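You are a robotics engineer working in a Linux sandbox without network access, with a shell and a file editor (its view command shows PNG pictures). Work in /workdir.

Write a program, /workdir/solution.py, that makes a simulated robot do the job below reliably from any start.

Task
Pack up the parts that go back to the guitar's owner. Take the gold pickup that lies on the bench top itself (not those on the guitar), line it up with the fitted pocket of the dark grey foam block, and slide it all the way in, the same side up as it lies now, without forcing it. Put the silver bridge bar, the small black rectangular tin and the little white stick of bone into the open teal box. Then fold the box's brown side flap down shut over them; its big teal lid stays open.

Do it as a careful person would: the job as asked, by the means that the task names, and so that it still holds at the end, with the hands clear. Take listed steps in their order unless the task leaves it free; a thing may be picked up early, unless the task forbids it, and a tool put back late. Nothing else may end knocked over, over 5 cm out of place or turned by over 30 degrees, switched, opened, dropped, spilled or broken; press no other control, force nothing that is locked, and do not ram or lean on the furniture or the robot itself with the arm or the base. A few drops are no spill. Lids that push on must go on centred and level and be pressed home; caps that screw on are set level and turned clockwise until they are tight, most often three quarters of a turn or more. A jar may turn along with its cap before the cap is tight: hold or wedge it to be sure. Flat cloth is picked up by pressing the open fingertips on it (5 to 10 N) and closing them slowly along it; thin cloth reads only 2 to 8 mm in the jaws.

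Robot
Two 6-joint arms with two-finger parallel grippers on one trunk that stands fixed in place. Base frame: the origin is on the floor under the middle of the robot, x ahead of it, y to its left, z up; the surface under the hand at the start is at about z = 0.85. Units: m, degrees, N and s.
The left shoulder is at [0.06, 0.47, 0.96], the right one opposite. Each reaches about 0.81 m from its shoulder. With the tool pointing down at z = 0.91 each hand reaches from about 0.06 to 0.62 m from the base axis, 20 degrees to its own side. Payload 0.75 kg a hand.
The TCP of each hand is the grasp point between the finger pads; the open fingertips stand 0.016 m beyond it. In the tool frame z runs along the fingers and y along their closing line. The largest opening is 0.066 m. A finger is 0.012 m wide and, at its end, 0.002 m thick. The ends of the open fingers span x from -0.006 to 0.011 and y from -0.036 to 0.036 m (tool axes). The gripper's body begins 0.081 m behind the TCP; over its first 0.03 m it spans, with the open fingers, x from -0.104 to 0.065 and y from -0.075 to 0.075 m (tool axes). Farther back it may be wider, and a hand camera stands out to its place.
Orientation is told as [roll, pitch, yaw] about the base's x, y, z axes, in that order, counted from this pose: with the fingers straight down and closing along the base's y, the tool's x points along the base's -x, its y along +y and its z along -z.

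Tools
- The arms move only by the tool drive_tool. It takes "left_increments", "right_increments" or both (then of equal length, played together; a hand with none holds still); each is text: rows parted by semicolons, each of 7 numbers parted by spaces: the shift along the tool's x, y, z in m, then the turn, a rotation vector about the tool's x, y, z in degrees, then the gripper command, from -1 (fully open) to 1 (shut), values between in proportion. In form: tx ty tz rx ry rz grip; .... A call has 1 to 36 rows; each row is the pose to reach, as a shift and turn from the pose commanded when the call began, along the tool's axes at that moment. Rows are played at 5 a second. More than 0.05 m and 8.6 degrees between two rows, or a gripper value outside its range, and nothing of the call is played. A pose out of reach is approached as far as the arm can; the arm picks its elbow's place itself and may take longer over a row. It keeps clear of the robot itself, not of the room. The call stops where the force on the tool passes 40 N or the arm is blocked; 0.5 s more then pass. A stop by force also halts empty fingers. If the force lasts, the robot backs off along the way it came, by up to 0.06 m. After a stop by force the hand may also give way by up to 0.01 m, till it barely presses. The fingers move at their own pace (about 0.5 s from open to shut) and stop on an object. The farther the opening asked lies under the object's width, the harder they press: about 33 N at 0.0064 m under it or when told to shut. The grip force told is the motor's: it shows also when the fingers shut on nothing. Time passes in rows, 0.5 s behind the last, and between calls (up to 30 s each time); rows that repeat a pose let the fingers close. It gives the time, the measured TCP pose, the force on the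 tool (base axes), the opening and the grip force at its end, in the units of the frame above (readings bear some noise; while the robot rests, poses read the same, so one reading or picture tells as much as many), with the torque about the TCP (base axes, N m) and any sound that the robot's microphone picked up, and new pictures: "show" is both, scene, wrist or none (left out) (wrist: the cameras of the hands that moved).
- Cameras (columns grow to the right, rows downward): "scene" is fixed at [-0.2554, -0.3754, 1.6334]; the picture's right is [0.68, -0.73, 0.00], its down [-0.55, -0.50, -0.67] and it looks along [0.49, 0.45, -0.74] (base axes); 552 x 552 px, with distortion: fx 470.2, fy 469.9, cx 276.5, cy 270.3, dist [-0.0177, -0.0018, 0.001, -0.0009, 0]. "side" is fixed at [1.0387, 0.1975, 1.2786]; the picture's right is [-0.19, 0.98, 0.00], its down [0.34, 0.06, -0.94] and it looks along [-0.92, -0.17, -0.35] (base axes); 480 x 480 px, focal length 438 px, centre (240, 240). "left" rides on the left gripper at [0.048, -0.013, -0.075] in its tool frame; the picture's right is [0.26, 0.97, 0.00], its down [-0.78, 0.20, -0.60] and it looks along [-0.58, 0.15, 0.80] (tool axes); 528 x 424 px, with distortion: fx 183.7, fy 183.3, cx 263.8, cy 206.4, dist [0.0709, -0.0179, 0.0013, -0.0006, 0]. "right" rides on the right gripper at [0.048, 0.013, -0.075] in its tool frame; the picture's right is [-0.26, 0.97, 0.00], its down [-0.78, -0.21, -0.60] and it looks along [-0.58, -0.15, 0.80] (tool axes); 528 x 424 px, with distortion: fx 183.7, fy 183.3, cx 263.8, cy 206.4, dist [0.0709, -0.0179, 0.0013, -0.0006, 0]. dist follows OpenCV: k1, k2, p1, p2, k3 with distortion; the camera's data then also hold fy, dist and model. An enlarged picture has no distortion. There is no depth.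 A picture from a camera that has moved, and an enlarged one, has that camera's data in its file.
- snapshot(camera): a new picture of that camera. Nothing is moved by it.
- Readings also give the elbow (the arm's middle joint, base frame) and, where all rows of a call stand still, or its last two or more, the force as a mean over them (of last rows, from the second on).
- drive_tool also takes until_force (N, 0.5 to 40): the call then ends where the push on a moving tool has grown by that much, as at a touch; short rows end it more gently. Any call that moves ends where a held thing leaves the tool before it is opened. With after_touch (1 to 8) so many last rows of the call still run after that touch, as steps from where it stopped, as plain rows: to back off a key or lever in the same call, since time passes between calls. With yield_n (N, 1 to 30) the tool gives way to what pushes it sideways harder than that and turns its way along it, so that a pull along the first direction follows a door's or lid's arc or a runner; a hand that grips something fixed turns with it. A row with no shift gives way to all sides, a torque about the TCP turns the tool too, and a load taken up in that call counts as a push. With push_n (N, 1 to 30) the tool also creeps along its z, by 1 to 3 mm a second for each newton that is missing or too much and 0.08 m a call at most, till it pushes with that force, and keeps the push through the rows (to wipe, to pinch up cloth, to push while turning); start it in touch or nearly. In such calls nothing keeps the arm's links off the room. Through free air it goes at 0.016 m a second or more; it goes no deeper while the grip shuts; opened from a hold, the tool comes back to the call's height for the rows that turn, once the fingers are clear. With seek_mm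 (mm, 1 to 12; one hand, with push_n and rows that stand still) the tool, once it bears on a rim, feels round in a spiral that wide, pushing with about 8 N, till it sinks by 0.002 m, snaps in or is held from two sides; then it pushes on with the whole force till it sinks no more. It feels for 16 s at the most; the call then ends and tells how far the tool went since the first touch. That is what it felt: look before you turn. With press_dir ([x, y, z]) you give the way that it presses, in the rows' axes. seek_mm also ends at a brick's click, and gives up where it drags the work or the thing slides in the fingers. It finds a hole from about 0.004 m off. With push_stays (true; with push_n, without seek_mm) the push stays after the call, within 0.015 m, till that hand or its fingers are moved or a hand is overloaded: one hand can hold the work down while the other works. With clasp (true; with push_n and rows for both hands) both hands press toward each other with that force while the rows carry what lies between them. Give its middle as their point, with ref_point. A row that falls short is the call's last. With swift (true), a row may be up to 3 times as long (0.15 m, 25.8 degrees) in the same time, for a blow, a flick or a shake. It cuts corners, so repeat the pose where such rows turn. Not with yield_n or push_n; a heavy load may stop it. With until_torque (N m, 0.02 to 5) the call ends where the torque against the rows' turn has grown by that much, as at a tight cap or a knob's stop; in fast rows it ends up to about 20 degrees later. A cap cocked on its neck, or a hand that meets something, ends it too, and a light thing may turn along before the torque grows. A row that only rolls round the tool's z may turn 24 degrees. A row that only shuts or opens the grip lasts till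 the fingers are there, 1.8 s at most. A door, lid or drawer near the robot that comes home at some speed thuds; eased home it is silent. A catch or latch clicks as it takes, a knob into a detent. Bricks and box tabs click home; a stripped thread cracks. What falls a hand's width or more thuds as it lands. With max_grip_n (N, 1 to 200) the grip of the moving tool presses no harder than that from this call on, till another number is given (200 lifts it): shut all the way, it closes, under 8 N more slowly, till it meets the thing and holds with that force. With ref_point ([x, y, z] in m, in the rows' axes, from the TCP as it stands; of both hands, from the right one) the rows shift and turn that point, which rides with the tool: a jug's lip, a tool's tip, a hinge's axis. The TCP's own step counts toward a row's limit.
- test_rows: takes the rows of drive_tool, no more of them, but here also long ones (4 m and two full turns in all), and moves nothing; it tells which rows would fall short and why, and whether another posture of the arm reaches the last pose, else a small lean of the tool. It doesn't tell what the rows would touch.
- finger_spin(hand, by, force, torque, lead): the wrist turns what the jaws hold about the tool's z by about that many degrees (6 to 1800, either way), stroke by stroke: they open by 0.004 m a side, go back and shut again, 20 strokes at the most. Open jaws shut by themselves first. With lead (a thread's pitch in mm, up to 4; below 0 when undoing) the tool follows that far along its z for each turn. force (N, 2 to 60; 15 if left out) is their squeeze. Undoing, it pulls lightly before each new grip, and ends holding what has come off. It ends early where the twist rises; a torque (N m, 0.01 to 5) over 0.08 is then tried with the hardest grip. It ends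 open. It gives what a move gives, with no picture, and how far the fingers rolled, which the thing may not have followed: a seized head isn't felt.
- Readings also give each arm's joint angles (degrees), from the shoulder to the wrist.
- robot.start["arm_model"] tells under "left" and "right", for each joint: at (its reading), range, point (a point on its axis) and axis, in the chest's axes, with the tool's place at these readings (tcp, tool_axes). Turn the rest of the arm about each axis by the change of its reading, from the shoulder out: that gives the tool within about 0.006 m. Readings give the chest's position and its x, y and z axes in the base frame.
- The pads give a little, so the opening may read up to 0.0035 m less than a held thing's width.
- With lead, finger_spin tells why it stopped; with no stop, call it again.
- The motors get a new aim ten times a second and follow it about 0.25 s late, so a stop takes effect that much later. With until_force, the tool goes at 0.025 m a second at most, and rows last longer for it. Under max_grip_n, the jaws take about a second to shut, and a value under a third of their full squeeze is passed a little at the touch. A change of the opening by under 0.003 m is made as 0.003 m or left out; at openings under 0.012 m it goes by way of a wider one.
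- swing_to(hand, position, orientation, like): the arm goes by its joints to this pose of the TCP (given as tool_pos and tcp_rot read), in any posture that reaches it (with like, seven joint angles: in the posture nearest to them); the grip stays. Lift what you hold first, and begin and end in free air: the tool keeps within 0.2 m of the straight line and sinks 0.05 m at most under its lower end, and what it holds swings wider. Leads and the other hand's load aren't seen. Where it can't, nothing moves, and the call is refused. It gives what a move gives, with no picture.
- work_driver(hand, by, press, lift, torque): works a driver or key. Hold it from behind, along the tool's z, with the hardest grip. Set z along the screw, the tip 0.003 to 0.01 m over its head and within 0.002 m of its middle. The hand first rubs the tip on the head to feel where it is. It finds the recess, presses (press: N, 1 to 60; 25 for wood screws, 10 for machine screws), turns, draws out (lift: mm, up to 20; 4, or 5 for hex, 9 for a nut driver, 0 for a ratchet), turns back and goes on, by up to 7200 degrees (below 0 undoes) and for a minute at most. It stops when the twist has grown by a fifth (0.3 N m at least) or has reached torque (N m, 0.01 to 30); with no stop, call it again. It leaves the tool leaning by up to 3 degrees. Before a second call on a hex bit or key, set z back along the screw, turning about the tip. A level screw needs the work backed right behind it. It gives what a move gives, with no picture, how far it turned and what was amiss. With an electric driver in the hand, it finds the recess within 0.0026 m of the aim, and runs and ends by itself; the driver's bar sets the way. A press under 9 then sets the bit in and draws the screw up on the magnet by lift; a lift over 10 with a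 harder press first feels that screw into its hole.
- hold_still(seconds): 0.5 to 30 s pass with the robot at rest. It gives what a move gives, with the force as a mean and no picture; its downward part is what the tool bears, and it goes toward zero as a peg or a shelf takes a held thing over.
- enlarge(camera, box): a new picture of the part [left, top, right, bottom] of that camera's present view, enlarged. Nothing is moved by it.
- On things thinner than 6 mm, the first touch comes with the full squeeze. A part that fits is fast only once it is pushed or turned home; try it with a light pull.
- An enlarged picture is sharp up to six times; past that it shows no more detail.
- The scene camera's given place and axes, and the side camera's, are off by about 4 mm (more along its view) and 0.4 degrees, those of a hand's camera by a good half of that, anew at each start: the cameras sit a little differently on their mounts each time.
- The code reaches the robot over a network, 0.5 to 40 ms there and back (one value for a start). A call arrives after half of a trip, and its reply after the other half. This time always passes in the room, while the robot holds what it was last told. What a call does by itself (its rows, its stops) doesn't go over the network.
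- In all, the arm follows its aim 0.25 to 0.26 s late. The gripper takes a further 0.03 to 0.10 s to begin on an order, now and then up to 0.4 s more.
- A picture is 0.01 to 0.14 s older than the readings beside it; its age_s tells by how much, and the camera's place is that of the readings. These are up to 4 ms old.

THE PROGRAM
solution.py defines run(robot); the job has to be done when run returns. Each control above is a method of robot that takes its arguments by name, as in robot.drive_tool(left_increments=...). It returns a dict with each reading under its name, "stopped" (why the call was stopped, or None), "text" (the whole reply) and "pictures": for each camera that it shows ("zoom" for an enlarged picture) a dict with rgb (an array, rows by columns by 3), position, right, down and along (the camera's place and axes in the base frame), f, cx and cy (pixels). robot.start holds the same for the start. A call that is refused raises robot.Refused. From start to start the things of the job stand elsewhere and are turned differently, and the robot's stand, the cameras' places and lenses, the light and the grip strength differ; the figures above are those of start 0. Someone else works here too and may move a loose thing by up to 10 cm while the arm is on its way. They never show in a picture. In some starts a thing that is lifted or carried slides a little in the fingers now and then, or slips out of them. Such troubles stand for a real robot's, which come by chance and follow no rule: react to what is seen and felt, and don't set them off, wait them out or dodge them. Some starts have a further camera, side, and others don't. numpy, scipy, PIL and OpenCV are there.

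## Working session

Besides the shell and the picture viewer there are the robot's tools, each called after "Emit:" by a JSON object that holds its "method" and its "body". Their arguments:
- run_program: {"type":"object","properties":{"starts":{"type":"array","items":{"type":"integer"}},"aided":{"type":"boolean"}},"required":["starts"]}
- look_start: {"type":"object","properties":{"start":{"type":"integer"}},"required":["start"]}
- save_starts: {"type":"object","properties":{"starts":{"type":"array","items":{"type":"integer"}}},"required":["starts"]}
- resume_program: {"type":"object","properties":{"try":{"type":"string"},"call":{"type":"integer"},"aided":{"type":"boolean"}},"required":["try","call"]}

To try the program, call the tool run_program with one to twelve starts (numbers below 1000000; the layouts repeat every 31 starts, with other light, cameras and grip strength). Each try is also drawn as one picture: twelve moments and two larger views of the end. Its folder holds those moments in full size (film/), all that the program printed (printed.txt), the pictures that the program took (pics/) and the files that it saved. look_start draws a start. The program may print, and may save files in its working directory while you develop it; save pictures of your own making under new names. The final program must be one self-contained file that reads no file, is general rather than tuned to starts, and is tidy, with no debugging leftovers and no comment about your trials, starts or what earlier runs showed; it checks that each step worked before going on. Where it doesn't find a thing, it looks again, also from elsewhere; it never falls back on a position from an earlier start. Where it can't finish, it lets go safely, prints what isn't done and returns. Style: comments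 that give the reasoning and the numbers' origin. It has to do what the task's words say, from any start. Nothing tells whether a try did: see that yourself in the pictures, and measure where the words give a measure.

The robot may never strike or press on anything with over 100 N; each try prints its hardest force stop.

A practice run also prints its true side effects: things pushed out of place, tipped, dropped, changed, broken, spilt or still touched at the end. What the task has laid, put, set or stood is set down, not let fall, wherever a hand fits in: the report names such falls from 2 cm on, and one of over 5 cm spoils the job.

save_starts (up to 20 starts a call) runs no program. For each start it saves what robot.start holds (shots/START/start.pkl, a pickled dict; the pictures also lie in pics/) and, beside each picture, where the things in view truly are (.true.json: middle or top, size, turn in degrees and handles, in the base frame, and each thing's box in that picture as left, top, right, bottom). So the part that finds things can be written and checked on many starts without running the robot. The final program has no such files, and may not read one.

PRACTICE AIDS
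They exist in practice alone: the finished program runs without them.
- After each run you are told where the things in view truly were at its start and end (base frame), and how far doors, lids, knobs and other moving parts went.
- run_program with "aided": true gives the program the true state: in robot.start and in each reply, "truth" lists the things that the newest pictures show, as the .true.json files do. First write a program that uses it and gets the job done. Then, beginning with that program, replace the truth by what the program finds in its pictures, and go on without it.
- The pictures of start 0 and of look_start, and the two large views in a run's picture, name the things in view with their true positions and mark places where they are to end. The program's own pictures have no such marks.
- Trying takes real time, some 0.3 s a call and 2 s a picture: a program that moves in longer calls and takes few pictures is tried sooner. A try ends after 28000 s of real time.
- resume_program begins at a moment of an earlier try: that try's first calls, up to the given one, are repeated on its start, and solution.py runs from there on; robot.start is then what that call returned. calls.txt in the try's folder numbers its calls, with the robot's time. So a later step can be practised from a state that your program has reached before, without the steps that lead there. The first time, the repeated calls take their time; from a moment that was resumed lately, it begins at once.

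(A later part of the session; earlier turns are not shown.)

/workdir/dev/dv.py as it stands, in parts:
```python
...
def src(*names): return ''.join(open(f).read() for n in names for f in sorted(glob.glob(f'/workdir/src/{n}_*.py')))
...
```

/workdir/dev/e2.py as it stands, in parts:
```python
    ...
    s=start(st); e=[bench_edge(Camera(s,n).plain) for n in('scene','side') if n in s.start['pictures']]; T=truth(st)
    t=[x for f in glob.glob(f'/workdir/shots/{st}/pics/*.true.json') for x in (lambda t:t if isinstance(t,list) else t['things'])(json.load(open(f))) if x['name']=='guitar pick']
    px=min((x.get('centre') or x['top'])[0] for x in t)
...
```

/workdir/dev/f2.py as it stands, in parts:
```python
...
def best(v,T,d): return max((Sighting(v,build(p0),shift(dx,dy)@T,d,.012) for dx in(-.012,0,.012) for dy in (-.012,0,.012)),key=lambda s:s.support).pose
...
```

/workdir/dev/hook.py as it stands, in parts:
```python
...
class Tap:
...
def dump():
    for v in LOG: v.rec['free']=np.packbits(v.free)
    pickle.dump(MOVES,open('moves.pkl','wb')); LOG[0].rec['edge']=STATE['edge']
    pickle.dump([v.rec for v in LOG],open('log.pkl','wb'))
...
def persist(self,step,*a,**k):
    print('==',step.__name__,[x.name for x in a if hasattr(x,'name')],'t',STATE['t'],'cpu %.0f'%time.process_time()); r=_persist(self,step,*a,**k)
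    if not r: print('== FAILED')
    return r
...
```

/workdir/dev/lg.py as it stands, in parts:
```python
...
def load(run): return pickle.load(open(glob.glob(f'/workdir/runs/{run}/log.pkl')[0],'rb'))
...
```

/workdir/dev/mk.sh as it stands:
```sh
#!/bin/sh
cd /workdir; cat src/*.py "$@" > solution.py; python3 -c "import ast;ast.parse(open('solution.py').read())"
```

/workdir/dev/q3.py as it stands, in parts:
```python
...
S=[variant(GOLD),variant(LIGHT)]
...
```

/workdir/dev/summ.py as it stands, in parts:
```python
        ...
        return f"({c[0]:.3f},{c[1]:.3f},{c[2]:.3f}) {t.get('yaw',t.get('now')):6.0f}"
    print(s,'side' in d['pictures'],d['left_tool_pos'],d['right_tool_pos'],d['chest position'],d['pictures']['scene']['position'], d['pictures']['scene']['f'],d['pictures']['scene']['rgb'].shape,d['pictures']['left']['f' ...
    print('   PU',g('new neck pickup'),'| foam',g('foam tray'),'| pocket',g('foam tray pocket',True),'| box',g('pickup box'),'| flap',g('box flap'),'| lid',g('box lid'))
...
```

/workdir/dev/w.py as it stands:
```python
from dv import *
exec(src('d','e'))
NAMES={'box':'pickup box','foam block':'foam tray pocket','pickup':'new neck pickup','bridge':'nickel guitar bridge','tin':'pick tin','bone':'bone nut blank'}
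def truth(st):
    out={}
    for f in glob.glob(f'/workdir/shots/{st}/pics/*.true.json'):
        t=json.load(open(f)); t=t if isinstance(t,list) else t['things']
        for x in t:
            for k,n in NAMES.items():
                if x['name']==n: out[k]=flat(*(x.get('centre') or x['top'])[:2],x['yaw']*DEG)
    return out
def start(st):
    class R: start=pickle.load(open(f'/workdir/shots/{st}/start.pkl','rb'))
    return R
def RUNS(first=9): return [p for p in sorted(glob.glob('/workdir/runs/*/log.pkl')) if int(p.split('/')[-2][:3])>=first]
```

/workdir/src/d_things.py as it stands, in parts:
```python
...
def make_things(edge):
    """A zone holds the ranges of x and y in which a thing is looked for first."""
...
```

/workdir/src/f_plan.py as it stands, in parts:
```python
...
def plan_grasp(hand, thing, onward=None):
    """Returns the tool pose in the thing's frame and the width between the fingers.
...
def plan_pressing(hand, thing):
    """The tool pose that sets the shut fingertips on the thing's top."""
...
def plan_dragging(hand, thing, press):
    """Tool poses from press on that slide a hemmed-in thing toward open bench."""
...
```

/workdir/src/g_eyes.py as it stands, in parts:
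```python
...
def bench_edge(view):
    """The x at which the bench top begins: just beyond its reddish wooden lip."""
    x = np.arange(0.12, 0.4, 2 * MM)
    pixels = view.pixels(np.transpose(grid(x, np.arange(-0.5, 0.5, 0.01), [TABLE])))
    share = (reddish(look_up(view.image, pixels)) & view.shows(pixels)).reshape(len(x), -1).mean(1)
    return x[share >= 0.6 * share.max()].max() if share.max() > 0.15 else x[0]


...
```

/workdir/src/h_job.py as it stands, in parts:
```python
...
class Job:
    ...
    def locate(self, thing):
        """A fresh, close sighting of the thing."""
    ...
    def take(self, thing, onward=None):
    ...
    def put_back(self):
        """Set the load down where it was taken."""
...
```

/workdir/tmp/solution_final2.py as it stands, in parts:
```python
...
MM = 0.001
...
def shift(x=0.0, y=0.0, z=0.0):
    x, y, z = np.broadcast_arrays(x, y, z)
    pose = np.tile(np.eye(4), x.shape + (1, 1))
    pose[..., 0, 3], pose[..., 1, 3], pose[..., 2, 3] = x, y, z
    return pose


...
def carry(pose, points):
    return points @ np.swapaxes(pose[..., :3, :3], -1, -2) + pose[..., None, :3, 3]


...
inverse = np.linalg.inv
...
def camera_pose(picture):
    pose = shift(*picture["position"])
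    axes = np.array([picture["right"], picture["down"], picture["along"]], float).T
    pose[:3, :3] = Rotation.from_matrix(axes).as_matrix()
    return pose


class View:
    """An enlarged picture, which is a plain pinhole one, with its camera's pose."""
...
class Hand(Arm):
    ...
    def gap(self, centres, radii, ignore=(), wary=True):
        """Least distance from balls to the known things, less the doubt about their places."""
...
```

```bash
cd /workdir && python3 - <<'E'
import glob,re,numpy as np
n=0
for f in sorted(glob.glob('runs/0[1-5]*/printed.txt')):
    L=open(f).read().split('\n')
    if not any(l.startswith('== ') for l in L): continue
    n+=1; last_grip=-99; holding=False
    for i,l in enumerate(L):
        if l.startswith('  grip') : last_grip=i
        m=re.match(r'\s+truth moved (\w+(?: block)?) \[\s*(-?[\d.]+)\s+(-?[\d.]+)\s*\] yaw (-?\d+)',l)
        if m:
            d=np.hypot(float(m[2]),float(m[3])); y=(int(m[4])+180)%360-180
            if 22<d<105 and abs(y)<25 and not any('grip' in x or 'STOPPED' in x or 'contact move' in x or 'touch miss' in x or ' load ' in x for x in L[max(0,i-4):i]):
                print(f.split('/')[1],m[1],m[2],m[3],'yaw',y,'|',[x for x in L[:i] if x.startswith('==')][-1][:30])
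print(n)
E
```

```text
011_start3 pickup -6. -37. yaw -3 | == seat_pickup [] t 9.8 cpu 17
011_start3 pickup 39. 49. yaw 8 | == seat_pickup [] t 9.8 cpu 17
011_start3 pickup -19. -91. yaw -8 | == seat_pickup [] t 9.8 cpu 17
011_start3 pickup 44. 28. yaw 6 | == seat_pickup [] t 9.8 cpu 17
011_start3 pickup -8. -39. yaw -3 | == seat_pickup [] t 9.8 cpu 17
011_start3 pickup 41. 52. yaw 7 | == seat_pickup [] t 9.8 cpu 17
011_start3 pickup -22. -92. yaw -7 | == seat_pickup [] t 9.8 cpu 17
011_start3 pickup 44. 28. yaw 5 | == seat_pickup [] t 9.8 cpu 17
011_start3 pickup -12. -36. yaw -3 | == seat_pickup [] t 9.8 cpu 17
011_start3 pickup 45. 48. yaw 7 | == seat_pickup [] t 9.8 cpu 17
011_start3 pickup -23. -91. yaw -7 | == seat_pickup [] t 9.8 cpu 17
011_start3 pickup 46. 24. yaw 5 | == seat_pickup [] t 9.8 cpu 17
011_start4 tin 13. 78. yaw 3 | == pack ['tin'] t 203.2 cpu 32
012_start4 tin 45. 70. yaw 1 | == pack ['tin'] t 196.1 cpu 38
013_start1 tin 18. -59. yaw 7 | == prepare ['tin'] t 140.2 cpu
013_start1 tin 8. -25. yaw 0 | == prepare ['tin'] t 140.2 cpu
013_start12 tin -1. -61. yaw 0 | == prepare ['tin'] t 129.7 cpu
013_start12 tin 0. -23. yaw 0 | == prepare ['tin'] t 129.7 cpu
014_start18 bone 8. 71. yaw -2 | == pack ['bone'] t 215.7 cpu 3
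014_start30 tin 25. 88. yaw -22 | == pack ['tin'] t 185.5 cpu 32
017_start70 bone -90. 32. yaw 3 | == pack ['bone'] t 329.6 cpu 8
017_start71 tin -25. 96. yaw 1 | == pack ['tin'] t 216.2 cpu 32
017_start75 tin -21. -16. yaw -1 | == prepare ['tin'] t 134.7 cpu
017_start75 tin -35. -26. yaw -1 | == prepare ['tin'] t 134.7 cpu
017_start79 bridge -76. 53. yaw 6 | == pack ['bridge'] t 146.8 cpu
022_start70 bridge 8. 55. yaw 0 | == pack ['bridge'] t 153.0 cpu
029_start108 bridge 71. -19. yaw 0 | == pack ['bridge'] t 151.1 cpu
029_start110 tin -89. 24. yaw -2 | == pack ['tin'] t 230.2 cpu 42
029_start115 bone 30. 73. yaw -3 | == prepare ['bone'] t 144.1 cp
029_start118 bridge 8. -63. yaw -19 | == pack ['bridge'] t 150.5 cpu
029_start119 tin 28. 70. yaw 0 | == pack ['tin'] t 197.3 cpu 41
033_start124 bridge 20. -98. yaw 11 | == pack ['bridge'] t 162.1 cpu
033_start128 tin -92. -3. yaw 6 | == pack ['tin'] t 202.7 cpu 29
039_start136 tin -48. 35. yaw -2 | == prepare ['tin'] t 131.8 cpu
039_start141 bridge -71. 49. yaw 8 | == pack ['bridge'] t 152.4 cpu
039_start144 bone 62. -72. yaw 1 | == prepare ['bone'] t 148.1 cp
044_start122 bone 67. 63. yaw 3 | == prepare ['bone'] t 373.2 cp
050_start3109 tin 69. 34. yaw 2 | == prepare ['tin'] t 138.7 cpu
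118
```

```bash
cd /workdir && cat > dev/mv1.py <<'E'
from w import *
exec(src('f','g'))
import collections
rng=np.random.default_rng(int(sys.argv[1])); C=collections.Counter()
for st in range(int(sys.argv[1])%2,31,2):
    R=start(st); T=truth(st); p=R.start['pictures']['scene']; e=bench_edge(View(p,camera_pose(p)))
    things=make_things(e)
    h=Hand(R,'right',things); h.calibrated=True
    for k in (3,4,5):
        for n in range(8):
            for t in things: t.pose=T.get(t.name); t.seen_by=h
            things[2].pose=None
            p=things[k]
            for _ in range(100):
                a=rng.uniform(0,2*np.pi); d=rng.uniform(.065,.1)
                way=shift(np.linspace(0,d,8)*np.cos(a),np.linspace(0,d,8)*np.sin(a))@T[p.name]
                pts=carry(way,p.shape.points[::3])
                if pts[-1,:,0].min()>e+.0 and pts[-1,:,0].max()<e+.32 and h.gap(pts[-1],0,[p],wary=False)>.008 and h.gap(pts,0,[p],wary=False)>0: break
            else: continue
            p.pose=way[-1]
            for t in things[3:k]: t.pose=None
            res='grasp'; drags=0
            while True:
                try: plan_grasp(h,p); break
                except Trouble:
                    try:
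                        path=plan_dragging(h,p,plan_pressing(h,p)); p.pose=path[-1]@inverse(path[0])@p.pose; drags+=1; res='drag%d'%drags
                        if drags>4: res='loop'; break
                    except Trouble as t: res='FAIL '+str(t)[27:]; break
            C[p.name,res]+=1
            if res!='grasp': print(st,p.name,res,'in box frame',(inverse(T['box'])@way[-1])[:2,3]/MM,'xy',way[-1][:2,3]/MM,flush=True)
print(sorted(C.items()))
E
cd dev && (OMP_NUM_THREADS=1 timeout 570 python3 mv1.py 0 > ../tmp/mv0.txt 2>&1 & OMP_NUM_THREADS=1 timeout 570 python3 mv1.py 1 > ../tmp/mv1.txt 2>&1; wait); cat ../tmp/mv0.txt ../tmp/mv1.txt
```

```text
8 bone FAIL to touch the bone in box frame [ 24.5 138.5] xy [ 477.1 -102.4]
12 tin drag1 in box frame [-38.7 133.1] xy [ 443.8 -236.8]
20 tin drag1 in box frame [-125.2  -46.2] xy [ 467.1 -232. ]
24 tin drag1 in box frame [ -85.2 -109.1] xy [472.4 -99.8]
28 tin FAIL to touch the tin in box frame [ 47.  119.1] xy [ 535.6 -111.2]
[(('bone', 'FAIL to touch the bone'), 1), (('bone', 'grasp'), 127), (('bridge', 'grasp'), 128), (('tin', 'FAIL to touch the tin'), 1), (('tin', 'drag1'), 3), (('tin', 'grasp'), 124)]
9 bridge FAIL to touch the bridge in box frame [-26.8  86.6] xy [ 336.8 -134.2]
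9 bridge FAIL to touch the bridge in box frame [-34.3  87.6] xy [ 344.1 -132.6]
9 bridge FAIL to touch the bridge in box frame [-48.   88.9] xy [ 357.5 -129.1]
11 tin drag1 in box frame [-74.8 103.7] xy [ 377.  -227.9]
13 bridge drag1 in box frame [-109.9   43.3] xy [ 440.9 -156.6]
15 bridge drag1 in box frame [16.4 96.2] xy [ 354.3 -240.5]
15 bridge drag1 in box frame [-18.5 101. ] xy [ 385.4 -223.8]
29 tin drag1 in box frame [ 62.6 140.7] xy [ 467.3 -130. ]
[(('bone', 'grasp'), 120), (('bridge', 'FAIL to touch the bridge'), 3), (('bridge', 'drag1'), 3), (('bridge', 'grasp'), 114), (('tin', 'drag1'), 2), (('tin', 'grasp'), 118)]
```

```bash
cd /workdir && cat > dev/farput.py <<'E'


# ---- test: parts moved toward the mat
def run(robot):
    job=Job(Tap(robot)); e=STATE['edge']=job.box.zone[0,0]+.01
    tr=robot.start['truth']; rng=np.random.default_rng(int(robot.start['right_tool_pos'][0]*1e4)+int(e*1e4))
    junk=np.array([(x.get('centre') or x['top'])[:2] for x in tr if any(k in x['name'] for k in('guitar pick','knob','soldering'))])
    mat=.548 if junk[:,0].min()<.52 else .598
    try:
        job.persist(job.wake); job.persist(job.survey)
        for part in job.parts: job.persist(job.prepare,job.right,part,3,tries=2)
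        hand=job.right; olds={}
        def move(part):
            job.locate(part); old=part.pose; best=None
            for _ in range(300):
                a=rng.uniform(-1.2,1.2); d=rng.uniform(.05,.1); S=shift(d*np.cos(a),d*np.sin(a))
                pts=carry(S@TRUTH[part.name],part.shape.points[::3])
                if pts[:,0].max()<mat-.006 and np.linalg.norm(pts[:,None,:2]-junk,axis=2).min()>.02 and hand.gap(carry(S@old,part.shape.points[::3]),0,[part],wary=False)>.015:
                    sc=pts[:,0].max()+rng.uniform(0,.012)
                    if best is None or sc>best[0]: best=sc,S
            if best is None: return
            job.take(part); hand.origin=best[1]@hand.origin; job.put_back(); olds[part]=old
        for part in job.parts[::-1]: job.persist(move,part,tries=2)
        for part,old in olds.items(): part.pose,part.handled=old,False
        print('MOVED',[p.name for p in olds])
        print('PACKED',[job.persist(job.pack,part,tries=4) for part in job.parts])
    except Exception: traceback.print_exc(file=__import__('sys').stdout)
    finally: dump(); print((' '*70+'\n')*36)
E
dev/mk.sh dev/hook.py dev/farput.py; python3 -c "print([3100+l for l in (20,18,8,28,6,13)], 3100%31)"
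```

```text
[3120, 3118, 3108, 3128, 3106, 3113] 0
```

Emit:
{"method": "run_program", "body": {"starts": [3120,3118,3108,3128,3106,3113], "aided": true}}

```text
start 3120: the program ran to its end; ended at 318 s after 176 calls; force stops 0; side effects: none; picture: runs/051_start3120/film.png
truly, at the start (base frame, m): new neck pickup middle [0.41, 0.394, 0.865], turned 157.0 degrees; foam tray pocket top [0.301, 0.063, 0.854], turned -173.0 degrees; nickel guitar bridge middle [0.289, -0.317, 0.857], turned 178.0 degrees; pickup box top [0.39, -0.123, 0.853], turned 105.0 degrees; pick tin middle [0.448, -0.309, 0.854], turned -167.0 degrees; bone nut blank middle [0.392, -0.361, 0.854], turned 118.0 degrees; box flap middle [0.412, -0.203, 0.932], turned to 126.0 degrees (shut 0.0, open 170.0); box lid middle [0.291, -0.15, 0.974], turned to 118.2 degrees (shut 0.0, open 175.0); foam tray middle [0.302, 0.06, 0.862], turned -173.0 degrees; pickup box middle [0.39, -0.123, 0.878], turned 105.0 degrees; pick tin lid middle [0.448, -0.309, 0.86], turned to -0.0 degrees (shut 0.0, open 120.0); guitar pick middle [0.496, -0.3, 0.851], turned -80.0 degrees; gold control knob middle [0.498, 0.122, 0.857], turned -90.0 degrees; guitar pick middle [0.496, -0.371, 0.851], turned 40.0 degrees; gold control knob middle [0.502, -0.115, 0.857], turned -90.0 degrees; gold control knob middle [0.52, 0.16, 0.857], turned -90.0 degrees
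truly, at the end (base frame, m): new neck pickup middle [0.41, 0.394, 0.865], turned 157.0 degrees; foam tray pocket top [0.301, 0.063, 0.854], turned -173.0 degrees; nickel guitar bridge middle [0.417, -0.122, 0.86], turned 106.0 degrees; pickup box top [0.39, -0.123, 0.853], turned 105.0 degrees; pick tin middle [0.383, -0.149, 0.857], turned -165.0 degrees; bone nut blank middle [0.365, -0.11, 0.857], turned -165.0 degrees; box flap middle [0.412, -0.203, 0.932], turned to 126.0 degrees (shut 0.0, open 170.0); pickup box middle [0.39, -0.123, 0.878], turned 105.0 degrees; pick tin lid middle [0.383, -0.149, 0.863], turned to -0.0 degrees (shut 0.0, open 120.0); box lid middle [0.291, -0.15, 0.974], turned to 118.3 degrees (shut 0.0, open 175.0); gold control knob middle [0.502, -0.115, 0.857], turned -90.0 degrees; foam tray middle [0.302, 0.06, 0.862], turned -173.0 degrees; guitar pick middle [0.496, -0.3, 0.851], turned -80.0 degrees; gold control knob middle [0.498, 0.122, 0.857], turned -90.0 degrees; guitar pick middle [0.496, -0.371, 0.851], turned 40.0 degrees; gold control knob middle [0.52, 0.16, 0.857], turned -90.0 degrees
truly, parts that move: box flap turns from 0 (shut) to 170 (open) degrees: 126 at the start, 126 to 126 on the way, 126 at the end; box lid turns from 0 (shut) to 175 (open) degrees: 118.2 at the start, 118.2 to 118.3 on the way, 118.3 at the end; pick tin lid turns from 0 (shut) to 120 (open) degrees: -0 at the start, -0 to -0 on the way, -0 at the end; vibrato arm turns from 0 (shut) to 130 (open) degrees: 0 at the start, 0 to 0 on the way, 0 at the end; vibrato rocker turns from -2 (shut) to 12 (open) degrees: -0 at the start, -0 to -0 on the way, -0 at the end

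start 3118: the program ran to its end; ended at 314 s after 180 calls; force stops 0; side effects: none; picture: runs/051_start3118/film.png
truly, at the start (base frame, m): new neck pickup middle [0.429, 0.387, 0.865], turned -121.0 degrees; foam tray pocket top [0.334, 0.166, 0.854], turned -79.0 degrees; nickel guitar bridge middle [0.26, -0.102, 0.857], turned 92.0 degrees; pickup box top [0.385, -0.066, 0.853], turned -97.0 degrees; pick tin middle [0.446, -0.281, 0.854], turned -116.0 degrees; bone nut blank middle [0.409, -0.385, 0.854], turned 114.0 degrees; box flap middle [0.395, 0.016, 0.932], turned to 126.0 degrees (shut 0.0, open 170.0); box lid middle [0.487, -0.079, 0.974], turned to 118.2 degrees (shut 0.0, open 175.0); foam tray middle [0.337, 0.168, 0.862], turned -79.0 degrees; pickup box middle [0.385, -0.066, 0.878], turned -97.0 degrees; pick tin lid middle [0.445, -0.281, 0.86], turned to -0.0 degrees (shut 0.0, open 120.0); guitar pick middle [0.496, -0.25, 0.851], turned -80.0 degrees; gold control knob middle [0.502, -0.065, 0.857], turned -90.0 degrees; gold control knob middle [0.498, 0.172, 0.857], turned -90.0 degrees; guitar pick middle [0.496, -0.321, 0.851], turned 40.0 degrees; gold control knob middle [0.52, 0.21, 0.857], turned -90.0 degrees
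truly, at the end (base frame, m): new neck pickup middle [0.429, 0.387, 0.865], turned -121.0 degrees; foam tray pocket top [0.334, 0.166, 0.854], turned -79.0 degrees; nickel guitar bridge middle [0.39, -0.028, 0.86], turned -177.0 degrees; pickup box top [0.394, -0.058, 0.853], turned -88.0 degrees; pick tin middle [0.416, -0.068, 0.857], turned -88.0 degrees; bone nut blank middle [0.374, -0.069, 0.857], turned 92.0 degrees; box flap middle [0.39, 0.025, 0.932], turned to 126.1 degrees (shut 0.0, open 170.0); pickup box middle [0.394, -0.058, 0.878], turned -88.0 degrees; pick tin lid middle [0.415, -0.068, 0.863], turned to -0.0 degrees (shut 0.0, open 120.0); box lid middle [0.498, -0.054, 0.973], turned to 119.3 degrees (shut 0.0, open 175.0); gold control knob middle [0.502, -0.065, 0.857], turned -90.0 degrees; guitar pick middle [0.496, -0.25, 0.851], turned -80.0 degrees; foam tray middle [0.337, 0.168, 0.862], turned -79.0 degrees; gold control knob middle [0.498, 0.172, 0.857], turned -90.0 degrees; guitar pick middle [0.496, -0.321, 0.851], turned 40.0 degrees; gold control knob middle [0.52, 0.21, 0.857], turned -90.0 degrees
truly, parts that move: box flap turns from 0 (shut) to 170 (open) degrees: 126 at the start, 126 to 126.1 on the way, 126.1 at the end; box lid turns from 0 (shut) to 175 (open) degrees: 118.2 at the start, 118.2 to 120.9 on the way, 119.3 at the end; pick tin lid turns from 0 (shut) to 120 (open) degrees: -0 at the start, -0 to -0 on the way, -0 at the end; neck tone pot shaft turns from 0 (shut) to 300 (open) degrees: 95 at the start, 95 to 95 on the way, 95 at the end; vibrato arm turns from 0 (shut) to 130 (open) degrees: 0 at the start, 0 to 0 on the way, 0 at the end

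start 3108: the program ran to its end; ended at 304 s after 168 calls; force stops 0; side effects: none; picture: runs/051_start3108/film.png
truly, at the start (base frame, m): new neck pickup middle [0.287, 0.367, 0.865], turned 84.0 degrees; foam tray pocket top [0.326, 0.236, 0.854], turned -9.0 degrees; nickel guitar bridge middle [0.423, -0.272, 0.857], turned -86.0 degrees; pickup box top [0.371, -0.01, 0.853], turned -121.0 degrees; pick tin middle [0.498, -0.36, 0.854], turned -86.0 degrees; bone nut blank middle [0.467, -0.193, 0.854], turned 35.0 degrees; box flap middle [0.412, 0.061, 0.932], turned to 126.0 degrees (shut 0.0, open 170.0); box lid middle [0.459, -0.063, 0.974], turned to 118.2 degrees (shut 0.0, open 175.0); pickup box middle [0.371, -0.01, 0.878], turned -121.0 degrees; foam tray middle [0.326, 0.24, 0.862], turned -9.0 degrees; gold control knob middle [0.552, -0.065, 0.857], turned -90.0 degrees; guitar pick middle [0.546, -0.25, 0.851], turned -80.0 degrees; pick tin lid middle [0.497, -0.36, 0.86], turned to -0.0 degrees (shut 0.0, open 120.0); guitar pick middle [0.546, -0.321, 0.851], turned 40.0 degrees; gold control knob middle [0.548, 0.172, 0.857], turned -90.0 degrees; gold control knob middle [0.57, 0.21, 0.857], turned -90.0 degrees
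truly, at the end (base frame, m): new neck pickup middle [0.287, 0.367, 0.865], turned 84.0 degrees; foam tray pocket top [0.326, 0.236, 0.854], turned -9.0 degrees; nickel guitar bridge middle [0.38, 0.014, 0.86], turned -30.0 degrees; pickup box top [0.369, -0.013, 0.853], turned -121.0 degrees; pick tin middle [0.378, -0.04, 0.857], turned -119.0 degrees; bone nut blank middle [0.346, -0.014, 0.857], turned 59.0 degrees; box flap middle [0.41, 0.058, 0.932], turned to 126.1 degrees (shut 0.0, open 170.0); pickup box middle [0.369, -0.013, 0.878], turned -121.0 degrees; pick tin lid middle [0.377, -0.04, 0.863], turned to -0.0 degrees (shut 0.0, open 120.0); box lid middle [0.457, -0.065, 0.974], turned to 118.2 degrees (shut 0.0, open 175.0); gold control knob middle [0.552, -0.065, 0.857], turned -90.0 degrees; foam tray middle [0.326, 0.24, 0.862], turned -9.0 degrees; gold control knob middle [0.548, 0.172, 0.857], turned -90.0 degrees; guitar pick middle [0.546, -0.25, 0.851], turned -80.0 degrees; gold control knob middle [0.57, 0.21, 0.857], turned -90.0 degrees; guitar pick middle [0.546, -0.321, 0.851], turned 40.0 degrees
truly, parts that move: box flap turns from 0 (shut) to 170 (open) degrees: 126 at the start, 126 to 126.1 on the way, 126.1 at the end; box lid turns from 0 (shut) to 175 (open) degrees: 118.2 at the start, 118.2 to 118.2 on the way, 118.2 at the end; pick tin lid turns from 0 (shut) to 120 (open) degrees: -0 at the start, -0 to -0 on the way, -0 at the end

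start 3128: the program ran to its end; ended at 630 s after 301 calls; force stops 0; side effects: none; picture: runs/051_start3128/film.png
truly, at the start (base frame, m): new neck pickup middle [0.47, 0.426, 0.865], turned 94.0 degrees; foam tray pocket top [0.395, 0.166, 0.854], turned -137.0 degrees; nickel guitar bridge middle [0.283, -0.067, 0.857], turned -59.0 degrees; pickup box top [0.422, -0.051, 0.853], turned -95.0 degrees; pick tin middle [0.468, -0.164, 0.854], turned 49.0 degrees; bone nut blank middle [0.502, -0.263, 0.854], turned 97.0 degrees; box flap middle [0.429, 0.031, 0.932], turned to 126.0 degrees (shut 0.0, open 170.0); foam tray middle [0.398, 0.164, 0.862], turned -137.0 degrees; pickup box middle [0.422, -0.051, 0.878], turned -95.0 degrees; box lid middle [0.524, -0.061, 0.974], turned to 118.2 degrees (shut 0.0, open 175.0); pick tin lid middle [0.468, -0.164, 0.86], turned to -0.0 degrees (shut 0.0, open 120.0); gold control knob middle [0.548, 0.222, 0.857], turned -90.0 degrees; gold control knob middle [0.552, -0.015, 0.857], turned -90.0 degrees; guitar pick middle [0.546, -0.2, 0.851], turned -80.0 degrees; gold control knob middle [0.57, 0.26, 0.857], turned -90.0 degrees; guitar pick middle [0.546, -0.271, 0.851], turned 40.0 degrees
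truly, at the end (base frame, m): new neck pickup middle [0.47, 0.426, 0.865], turned 94.0 degrees; foam tray pocket top [0.395, 0.166, 0.854], turned -137.0 degrees; nickel guitar bridge middle [0.433, -0.016, 0.86], turned 172.0 degrees; pickup box top [0.425, -0.043, 0.853], turned -99.0 degrees; pick tin middle [0.549, -0.113, 0.854], turned 49.0 degrees; bone nut blank middle [0.586, -0.306, 0.856], turned 96.0 degrees; box flap middle [0.437, 0.039, 0.932], turned to 126.0 degrees (shut 0.0, open 170.0); pickup box middle [0.425, -0.043, 0.878], turned -99.0 degrees; foam tray middle [0.398, 0.164, 0.862], turned -137.0 degrees; box lid middle [0.527, -0.059, 0.974], turned to 118.4 degrees (shut 0.0, open 175.0); gold control knob middle [0.552, -0.015, 0.857], turned -90.0 degrees; pick tin lid middle [0.55, -0.113, 0.86], turned to -0.0 degrees (shut 0.0, open 120.0); gold control knob middle [0.548, 0.222, 0.857], turned -90.0 degrees; guitar pick middle [0.546, -0.2, 0.851], turned -80.0 degrees; gold control knob middle [0.57, 0.26, 0.857], turned -90.0 degrees; felt oil dauber middle [0.56, 0.48, 0.877], turned -55.0 degrees
truly, parts that move: box flap turns from 0 (shut) to 170 (open) degrees: 126 at the start, 126 to 126 on the way, 126 at the end; box lid turns from 0 (shut) to 175 (open) degrees: 118.2 at the start, 118.2 to 118.4 on the way, 118.4 at the end; pick tin lid turns from 0 (shut) to 120 (open) degrees: -0 at the start, -0 to -0 on the way, -0 at the end; vibrato arm turns from 0 (shut) to 130 (open) degrees: 0 at the start, 0 to 0 on the way, 0 at the end

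start 3106: the program ran to its end; ended at 407 s after 226 calls; force stops 3, the hardest at 40 N; side effects: none; picture: runs/051_start3106/film.png
truly, at the start (base frame, m): new neck pickup middle [0.443, 0.421, 0.865], turned -21.0 degrees; foam tray pocket top [0.393, 0.163, 0.854], turned -100.0 degrees; nickel guitar bridge middle [0.308, -0.183, 0.857], turned -168.0 degrees; pickup box top [0.443, -0.05, 0.853], turned -3.0 degrees; pick tin middle [0.46, -0.26, 0.854], turned 97.0 degrees; bone nut blank middle [0.517, -0.306, 0.854], turned -23.0 degrees; box flap middle [0.36, -0.047, 0.932], turned to 126.0 degrees (shut 0.0, open 170.0); box lid middle [0.448, 0.052, 0.974], turned to 118.2 degrees (shut 0.0, open 175.0); foam tray middle [0.397, 0.164, 0.862], turned -100.0 degrees; pickup box middle [0.443, -0.05, 0.878], turned -3.0 degrees; pick tin lid middle [0.461, -0.26, 0.86], turned to -0.0 degrees (shut 0.0, open 120.0); guitar pick middle [0.546, -0.2, 0.851], turned -80.0 degrees; guitar pick middle [0.546, -0.271, 0.851], turned 40.0 degrees; gold control knob middle [0.552, -0.015, 0.857], turned -90.0 degrees; gold control knob middle [0.548, 0.222, 0.857], turned -90.0 degrees; gold control knob middle [0.57, 0.26, 0.857], turned -90.0 degrees
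truly, at the end (base frame, m): new neck pickup middle [0.443, 0.421, 0.865], turned -21.0 degrees; foam tray pocket top [0.393, 0.163, 0.854], turned -100.0 degrees; nickel guitar bridge middle [0.449, -0.013, 0.86], turned 178.0 degrees; pickup box top [0.443, -0.05, 0.853], turned -3.0 degrees; pick tin middle [0.461, -0.062, 0.857], turned 88.0 degrees; bone nut blank middle [0.571, -0.385, 0.853], turned -1.0 degrees; box flap middle [0.361, -0.047, 0.932], turned to 126.0 degrees (shut 0.0, open 170.0); soldering block middle [0.572, -0.435, 0.859], turned -90.0 degrees; guitar pick middle [0.642, -0.329, 0.853], turned 110.0 degrees; guitar pick middle [0.546, -0.271, 0.851], turned 40.0 degrees; guitar pick middle [0.7, -0.347, 0.853], turned -15.0 degrees; soldering iron middle [0.669, -0.52, 0.898], turned 180.0 degrees; alcohol pad dish middle [0.665, -0.24, 0.858], turned -90.0 degrees; iron stand middle [0.695, -0.52, 0.878], turned -90.0 degrees; guitar pick middle [0.546, -0.2, 0.851], turned -80.0 degrees; brass wool tip cleaner middle [0.6, -0.62, 0.863], turned -90.0 degrees
truly, parts that move: box flap turns from 0 (shut) to 170 (open) degrees: 126 at the start, 126 to 126 on the way, 126 at the end; box lid turns from 0 (shut) to 175 (open) degrees: 118.2 at the start, 118.2 to 118.2 on the way, 118.2 at the end; pick tin lid turns from 0 (shut) to 120 (open) degrees: -0 at the start, -0 to -0 on the way, -0 at the end; neck tone pot shaft turns from 0 (shut) to 300 (open) degrees: 95 at the start, 95 to 95 on the way, 95 at the end; vibrato arm turns from 0 (shut) to 130 (open) degrees: 0 at the start, 0 to 0 on the way, 0 at the end

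start 3113: the program ran to its end; ended at 334 s after 180 calls; force stops 0; side effects: none; picture: runs/051_start3113/film.png
truly, at the start (base frame, m): new neck pickup middle [0.43, 0.276, 0.865], turned -119.0 degrees; foam tray pocket top [0.423, 0.048, 0.854], turned 112.0 degrees; nickel guitar bridge middle [0.447, -0.222, 0.857], turned 132.0 degrees; pickup box top [0.326, -0.129, 0.853], turned -172.0 degrees; pick tin middle [0.468, -0.414, 0.854], turned -2.0 degrees; bone nut blank middle [0.449, -0.325, 0.854], turned -39.0 degrees; box flap middle [0.408, -0.117, 0.932], turned to 126.0 degrees (shut 0.0, open 170.0); box lid middle [0.341, -0.231, 0.974], turned to 118.2 degrees (shut 0.0, open 175.0); foam tray middle [0.42, 0.046, 0.862], turned 112.0 degrees; pickup box middle [0.326, -0.129, 0.878], turned -172.0 degrees; gold control knob middle [0.548, 0.122, 0.857], turned -90.0 degrees; gold control knob middle [0.552, -0.115, 0.857], turned -90.0 degrees; gold control knob middle [0.57, 0.16, 0.857], turned -90.0 degrees; pick tin lid middle [0.468, -0.415, 0.86], turned to -0.0 degrees (shut 0.0, open 120.0); guitar pick middle [0.546, -0.3, 0.851], turned -80.0 degrees; guitar pick middle [0.546, -0.371, 0.851], turned 40.0 degrees
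truly, at the end (base frame, m): new neck pickup middle [0.43, 0.276, 0.865], turned -119.0 degrees; foam tray pocket top [0.423, 0.048, 0.854], turned 112.0 degrees; nickel guitar bridge middle [0.354, -0.121, 0.86], turned -80.0 degrees; pickup box top [0.325, -0.129, 0.853], turned -171.0 degrees; pick tin middle [0.317, -0.151, 0.857], turned -172.0 degrees; bone nut blank middle [0.312, -0.111, 0.857], turned 9.0 degrees; box flap middle [0.407, -0.116, 0.932], turned to 126.1 degrees (shut 0.0, open 170.0); pickup box middle [0.325, -0.129, 0.878], turned -171.0 degrees; pick tin lid middle [0.317, -0.15, 0.863], turned to -0.0 degrees (shut 0.0, open 120.0); box lid middle [0.34, -0.231, 0.974], turned to 118.4 degrees (shut 0.0, open 175.0); foam tray middle [0.42, 0.046, 0.862], turned 112.0 degrees; gold control knob middle [0.552, -0.115, 0.857], turned -90.0 degrees; guitar pick middle [0.546, -0.3, 0.851], turned -80.0 degrees; gold control knob middle [0.548, 0.122, 0.857], turned -90.0 degrees; guitar pick middle [0.546, -0.371, 0.851], turned 40.0 degrees; gold control knob middle [0.57, 0.16, 0.857], turned -90.0 degrees
truly, parts that move: box flap turns from 0 (shut) to 170 (open) degrees: 126 at the start, 126 to 126.1 on the way, 126.1 at the end; box lid turns from 0 (shut) to 175 (open) degrees: 118.2 at the start, 118.2 to 118.4 on the way, 118.4 at the end; pick tin lid turns from 0 (shut) to 120 (open) degrees: -0 at the start, -0 to 2.2 on the way, -0 at the end; vibrato arm turns from 0 (shut) to 130 (open) degrees: 0 at the start, 0 to 0 on the way, 0 at the end; neck tone pot shaft turns from 0 (shut) to 300 (open) degrees: 95 at the start, 95 to 95 on the way, 95 at the end
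```

```bash
cd /workdir && for s in 3128 3106; do echo "#### $s"; grep -v "^ *$" runs/051_start$s/printed.txt | awk '/== move/{p=1} p' | grep -v "sweep right .* NONE" | cut -c1-150 | head -95; done
```

```text
#### 3128
== move ['bone'] t 91.0 cpu 26
  [22] t91 r spot bone 0.94 d[-0.   0.3  0.4] err [  7.2 -10.    0.4] yaw -1.3
  [23] t95 r spot bone 0.96 d[0.1 0.9 1. ] err [ 7.3 -9.2  1. ] yaw -1.1
  [24] t97 r spot bone 0.96 d[-0.1 -0.5  1.1] err [ 7.2 -9.7  1.1] yaw -1.3
  touch miss [-0.6 -0.1 -0.3] F [1.7, 0.4, 6.7]
  grip 4.0
  touch miss [-1.2 -1.  -0.9] F [11.3, 2.9, 9.6]
== move ['tin'] t 114.1 cpu 26
   truth moved bone [ 84. -43.] yaw -1 [0.85, 0.861] 14
  [25] t119 r spot tin 0.99 d[-0.2 -0.3  0.6] err [  8.7 -11.3   0.6] yaw -1.0
  [26] t128 r spot tin 1.00 d[1.1 2.3 2. ] err [ 9.9 -9.   2. ] yaw -0.9
   truth moved tin [71. 43.] yaw 0 [0.85, 0.859] 0
  [27] t130 r spot tin NONE
Trouble: the tin is not where it was.
  [28] t134 r spot tin NONE
  [29] t142 r spot tin NONE
  [30] sweep right tin err [ 10.4 -13.    0. ] yaw -0.9
  [31] t149 r spot tin 1.00 d[-1.6  2.8 -0.8] err [  8.9 -10.2  -0.8] yaw -0.4
Trouble: the right hand has no room to touch the tin.
== FAILED
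== move ['bridge'] t 152.5 cpu 31
  [32] t157 r spot bridge 0.86 d[0.2 0.  1.7] err [10.4 -8.8  1.7] yaw -0.4
  [33] t162 r spot bridge 0.85 d[1.1 0.7 0.3] err [11.5 -8.1  0.3] yaw -0.4
  [34] t164 r spot bridge 0.89 d[-0.3  0.1  0.8] err [11.2 -8.   0.8] yaw -0.3
  touch miss [-0.9 -0.2 -0.5] F [2.3, 3.7, 9.6]
  grip 10.8
  touch miss [ 0.6 -0.3 -1.2] F [1.0, -0.1, 9.6]
MOVED ['bone', 'bridge']
== pack ['bridge'] t 178.9 cpu 32
   truth moved bridge [ 56. -71.] yaw 1 [0.85, 0.864] 0
   truth moved box [3. 8.] yaw -4 None None
  [35] t182 r spot bridge NONE
  [36] sweep right bridge err [ 10.8 -10.9   0. ] yaw -1.6
  [37] t189 r spot bridge 0.92 d[-1.9  1.7  3. ] err [ 8.9 -9.2  3. ] yaw -1.1
  [38] t195 r spot bridge 0.99 d[-0.4  1.8  2.8] err [ 8.5 -7.4  2.8] yaw -1.2
  [39] t197 r spot bridge 0.92 d[-0.5  0.3  1.1] err [ 8.  -7.1  1.1] yaw -1.2
  touch miss [-1.3 -0.3 -1.5] F [14.9, 6.5, -0.5]
  grip 10.8
   truth moved bridge [ 89. 110.] yaw 233 [0.919, 0.947] 18
  [40] t218 r spot box NONE
   truth moved bridge [-27. -48.] yaw -126 [1.025, 1.084] 34
  [41] t224 r spot box 0.71 d[ 4.6  8.5 -0.5] err [ 10.5 -10.7  -0.5] yaw -0.8
Trouble: the box is not where it was.
  grip 10.8
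   truth moved bridge [30. 56.] yaw 123 [0.921, 0.949] 18
  [42] t232 r spot box 0.74 d[2.3 1.4 1.1] err [12.8 -9.3  0.5] yaw -0.2
  touch miss [ 1.1 -0.5 -0.5] F [2.3, 2.7, 6.3]
   truth moved bridge [2. 4.] yaw 0 [0.853, 0.867] 0
  [43] t241 r spot bridge 0.95 d[ 0.7 -0.9  1. ] err [12.3 -9.8  4. ] yaw -0.9
== pack ['tin'] t 241.4 cpu 39
  [44] t249 r spot tin 1.00 d[ 0.2 -1.4  0.3] err [  9.1 -11.6   0.3] yaw -0.7
  grip 0.0
  touch miss [-1.5 -0.9 -1.5] F [-1.1, 0.2, 8.1]
  touch miss [-1.5 -0.7 -3.4] F [-0.9, -1.6, 6.5]
  contact move miss [-0.3 -1.2 -4.3] F [13.0, 11.3, -5.5]
Trouble: the right hand has no room to take the tin.
   truth moved tin [10.  8.] yaw 0 [0.85, 0.859] 0
  [45] t272 r spot tin NONE
  [46] t276 r spot tin 1.00 d[37.1 52.8 -2.5] err [ 11.2 -10.1  -2.5] yaw -1.4
Trouble: the right hand has no room to touch the tin.
  [47] t279 r spot tin 0.89 d[-0.1 -0.1 -2. ] err [ 11.  -10.2  -2. ] yaw -1.5
Trouble: the right hand has no room to touch the tin.
  [48] t281 r spot tin 0.87 d[ 0.3 -0.2 -2.1] err [ 11.3 -10.4  -2.1] yaw -1.4
Trouble: the right hand has no room to touch the tin.
== FAILED
== pack ['bone'] t 283.2 cpu 46
  [49] t283 r spot bone NONE
  [50] t286 r spot bone NONE
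  [51] sweep right bone err [  6.3 -71.2   0. ] yaw -11.3
  [52] t294 r spot bone NONE
  [53] sweep scene bone err [-202.4  -58.6    0. ] yaw -71.3
  [54] t300 r spot bone NONE
  [55] sweep side bone err [-228.9  357.3    0. ] yaw 29.5
  [56] t308 r spot bone NONE
  [57] sweep right bone err [  5.5 -73.9   0. ] yaw -11.0
  [58] t318 r spot bone NONE
  [66] sweep right bone err [ -3.  394.5   0. ] yaw -11.4
  [67] t361 r spot bone NONE
Trouble: the bone is not to be seen.
  [72] sweep scene bone err [-61.5 207.3   0. ] yaw -47.2
  [73] t395 r spot bone NONE
  [74] sweep side bone NONE
  [80] sweep right bone err [-176.   184.9    0. ] yaw 75.2
  [81] t426 r spot bone NONE
Trouble: the bone is not to be seen.
  [89] sweep scene bone err [-61.5 207.3   0. ] yaw -47.2
  [90] t469 r spot bone NONE
  [91] sweep side bone NONE
  [93] sweep right bone err [  5.7 -69.4   0. ] yaw -11.1
  [94] t484 r spot bone NONE
Trouble: the bone is not to be seen.
  [106] sweep scene bone err [-61.6 207.2   0. ] yaw -47.2
  [107] t543 r spot bone NONE
  [108] sweep side bone err [-229.2  357.1    0. ] yaw 30.9
  [109] t551 r spot bone NONE
#### 3106
== move ['bone'] t 85.7 cpu 25
  [21] t86 r spot bone 0.93 d[-0.2 -1.  -0.9] err [ 4.9  2.3 -0.9] yaw -0.2
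  [22] t90 r spot bone 0.97 d[1.  0.8 1.3] err [5.8 3.1 1.3] yaw -0.2
  [23] t92 r spot bone 0.92 d[ 0.2 -0.3  0.8] err [6.  2.7 0.8] yaw -0.3
  touch miss [-0.2 -0.4  0.1] F [1.2, 1.1, 4.4]
  grip 3.9
  touch miss [ -5.   -0.7 -17.5] F [13.9, 1.7, 23.8]
== move ['tin'] t 108.9 cpu 25
   truth moved bone [ 54. -79.] yaw 22 [0.85, 0.855] 90
  [24] t112 r spot tin 1.00 d[ 1.  -0.5 -3.4] err [ 7.1  2.7 -3.4] yaw 0.1
  [25] t116 r spot tin 0.94 d[-1.5 -0.1  0.3] err [5.6 2.6 0.3] yaw 0.1
  [26] t118 r spot tin 0.95 d[ 0.4 -0.2  0.3] err [6.  2.4 0.3] yaw -0.0
  touch miss [ 0.8  0.3 -0.5] F [1.9, 2.2, 6.1]
  grip 30.2
  touch miss [-0.9 -0.1 -0.8] F [3.6, 2.1, 6.8]
== move ['bridge'] t 132.8 cpu 26
   truth moved tin [ 74. -62.] yaw 0 [0.85, 0.859] 0
  [27] t136 r spot bridge 1.00 d[ 0.3 -0.4 -0. ] err [ 5.1  3.  -0. ] yaw 0.8
  [28] t144 r spot bridge 0.90 d[-0.3 -0.8  0.5] err [4.9 2.2 0.5] yaw 1.0
  [29] t146 r spot bridge 0.86 d[ 0.   0.1 -0.6] err [ 4.9  2.3 -0.6] yaw 0.8
  touch miss [ 0.   0.2 -0.2] F [1.4, 3.0, 6.5]
  grip 10.9
  touch miss [-0.7  0.2 -0.4] F [2.7, 1.9, 7.4]
MOVED ['bone', 'tin', 'bridge']
== pack ['bridge'] t 160.4 cpu 26
   truth moved bridge [ 99. -17.] yaw 0 [0.85, 0.864] 0
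  [30] t166 r spot bridge NONE
  [31] sweep right bridge err [5.1 3.  0. ] yaw 0.6
  [32] t174 r spot bridge 0.99 d[ 0.1 -0.7  0.9] err [5.2 2.3 0.9] yaw 0.6
  [33] t177 r spot bridge 0.96 d[-0.4  0.1  0.8] err [4.8 2.4 0.8] yaw 0.6
  [34] t179 r spot bridge 0.95 d[-0.1 -0.4  0.5] err [4.7 2.  0.5] yaw 0.5
  touch miss [-0.3 -0.2 -0.2] F [3.2, 2.6, 6.4]
  grip 10.9
   truth moved bridge [ 42. 183.] yaw 345 [0.922, 0.939] 15
  [35] t191 r spot box NONE
   truth moved bridge [-25. -54.] yaw -310 [1.044, 1.073] 10
  [36] t194 r spot box 0.72 d[0.5 0.2 1.4] err [4.9 3.5 1.4] yaw 0.7
  touch miss [ 1.  -0.  -0.4] F [2.6, 1.7, 4.8]
   truth moved bridge [24. 58.] yaw 311 [0.853, 0.867] 0
  [37] t208 r spot bridge 1.00 d[0.6 0.6 0.5] err [4.5 2.9 3.5] yaw -0.0
== pack ['tin'] t 207.8 cpu 32
  [38] t211 r spot tin NONE
  [39] sweep right tin err [7.2 3.2 0. ] yaw -0.5
  [40] t218 r spot tin 0.99 d[ 0.3 -0.2 -3. ] err [ 7.5  3.  -3. ] yaw -0.0
  [41] t224 r spot tin 1.00 d[-1.9 -0.2  0. ] err [5.6 2.8 0. ] yaw 0.0
  [42] t226 r spot tin 1.00 d[0.2 0.9 1.2] err [5.8 3.6 1.2] yaw -0.1
  touch miss [ 0.7 -0.6  0.3] F [-0.8, 0.0, 6.7]
  grip 30.4
   truth moved tin [-71. 258.] yaw -10 [0.926, 0.938] 8
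  [43] t238 r spot box 0.79 d[-1.7 -0.7 -2.5] err [ 3.2  2.8 -1.1] yaw 0.7
  touch miss [ 0.3 -0.2 -0.9] F [2.5, 1.9, 5.5]
   truth moved tin [-3.  0.] yaw 1 [0.853, 0.861] 0
  [44] t247 r spot tin 1.00 d[-0.5 -1.6 -3.4] err [ 5.1  2.4 -0.4] yaw -0.1
  grip 0.0
   STOPPED stopped in row 4 (right hand): the force on the tool passed its limit at 40 N (the readings are from after the stop); the commanded pose is
   STOPPED stopped in row 4 (right hand): the force on the tool passed its limit at 40 N (the readings are from after the stop); the commanded pose is
  touch miss [-1.4 -1.3 -4.4] F [-10.9, -11.3, 6.0]
== pack ['bone'] t 265.9 cpu 35
  [45] t271 r spot bone NONE
  [46] sweep right bone err [8.9 3.1 0. ] yaw 1.3
  [47] t279 r spot bone 0.59 d[-2.4  1.6 -0. ] err [ 6.5  4.7 -0. ] yaw 1.3
  [48] t282 r spot bone NONE
Trouble: the bone is not where it was.
  [49] t284 r spot bone 0.63 d[-0.9 -0.5 -0.1] err [ 5.5  4.2 -0.1] yaw -0.3
  [50] t288 r spot bone 0.58 d[-0.   0.3 -0. ] err [ 5.5  4.5 -0. ] yaw 0.4
  [51] t290 r spot bone 0.57 d[ 0.9 -1.   0.1] err [6.4 3.5 0.1] yaw 4.5
   STOPPED stopped in row 7 (right hand): the force on the tool passed its limit at 40 N (the readings are from after the stop); the commanded pose is
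Trouble: the right arm was stopped (stopped in row 7 (right hand): the force on the tool passed its limit at 40 N (the readings are from after the sto
  [52] t304 r spot bone NONE
  [53] t306 r spot bone 0.59 d[0.2 0.9 0. ] err [6.6 4.5 0. ] yaw 1.0
  [55] sweep scene bone err [ 0.9 -5.1  0. ] yaw -0.6
  [56] t317 r spot bone NONE
  [57] sweep side bone err [-22.4 402.6   0. ] yaw 88.0
  [58] t326 r spot bone NONE
  [59] sweep right bone err [8.1 3.2 0. ] yaw 1.3
  [60] t334 r spot bone 0.60 d[-1.4  1.6  0. ] err [6.7 4.8 0. ] yaw 1.7
  [61] sweep right bone err [-12.3 -15.4   0. ] yaw -89.7
  [62] t342 r spot bone NONE
Trouble: the bone is not to be seen.
  [74] t396 r spot bone 0.60 d[ 0.1  1.1 -0. ] err [ 6.6  4.6 -0. ] yaw 1.0
  [75] t400 r spot bone 0.60 d[-0.7  0.2 -0.1] err [ 5.9  4.8 -0.1] yaw 1.4
  [76] t403 r spot bone NONE
Trouble: the bone is not where it was.
== FAILED
PACKED [True, True, False]
```

```bash
cd /workdir && grep -v "^ *$" runs/051_start3118/printed.txt | grep -B8 -A4 -E "moved box|box lid" | cut -c1-150 | head -60
```

```text
   truth moved bone [ 96. -20.] yaw 0 [0.85, 0.858] 0
  [25] t120 r spot tin 0.99 d[ 1.3  1.4 -1.1] err [-4.5  4.1 -1.1] yaw 0.6
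  [26] t124 r spot tin 0.80 d[-0.4  0.4  1.5] err [-5.   4.6  1.5] yaw 0.4
  [27] t126 r spot tin 0.98 d[-0.4 -1.7  1.3] err [-5.4  2.9  1.3] yaw 0.4
  touch miss [-0.3  0.5 -0.1] F [1.1, 1.7, 7.5]
  grip 30.4
  touch miss [ 0.3 -1.7 -0.5] F [3.5, 2.0, 5.3]
== move ['bridge'] t 141.3 cpu 28
   truth moved box [10.  8.] yaw 9 None None
   truth moved tin [71. 71.] yaw 0 [0.85, 0.859] 0
  [28] t146 r spot bridge 0.94 d[0.1 1.8 0.4] err [-6.   2.1  0.4] yaw -0.0
  [29] t150 r spot bridge 0.97 d[0.4 0.1 0.2] err [-5.6  2.3  0.2] yaw -0.1
  [30] t152 r spot bridge 0.98 d[ 0.2 -0.3 -0. ] err [-5.4  2.  -0. ] yaw -0.1
```

```bash
cd /workdir && cat > dev/cl2.py <<'E'
from w import *
seen={}
for st in (9,28,3,6):
  for f in glob.glob(f'/workdir/shots/{st}/pics/*.true.json'):
    t=json.load(open(f)); t=t if isinstance(t,list) else t['things']
    dx={9:0,28:.05,3:0,6:.05}[st]
    if st!=9: continue
    for x in t:
        c=x.get('centre') or x.get('top')
        if c and .46<c[0]<.68: seen[x['name'],tuple(c)]=(x.get('size'),x.get('yaw'),x.get('foot_top_z'))
for k,v in sorted(seen.items(),key=lambda kv:kv[0][1][0]): print(k,v)
E
cd dev && python3 cl2.py | cut -c1-150
```

```text
('guitar pick', (0.496, -0.2, 0.851)) ([0.027, 0.03, 0.001], -80.0, [0.85, 0.851])
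('guitar pick', (0.496, -0.271, 0.851)) ([0.027, 0.03, 0.001], 40.0, [0.85, 0.851])
('gold control knob', (0.498, 0.222, 0.857)) ([0.026, 0.026, 0.014], -90.0, [0.85, 0.864])
('gold control knob', (0.502, -0.015, 0.857)) ([0.026, 0.026, 0.014], -90.0, [0.85, 0.864])
('alcohol pad dish', (0.615, -0.24, 0.858)) ([0.08, 0.078, 0.012], -90.0, [0.852, 0.863])
```

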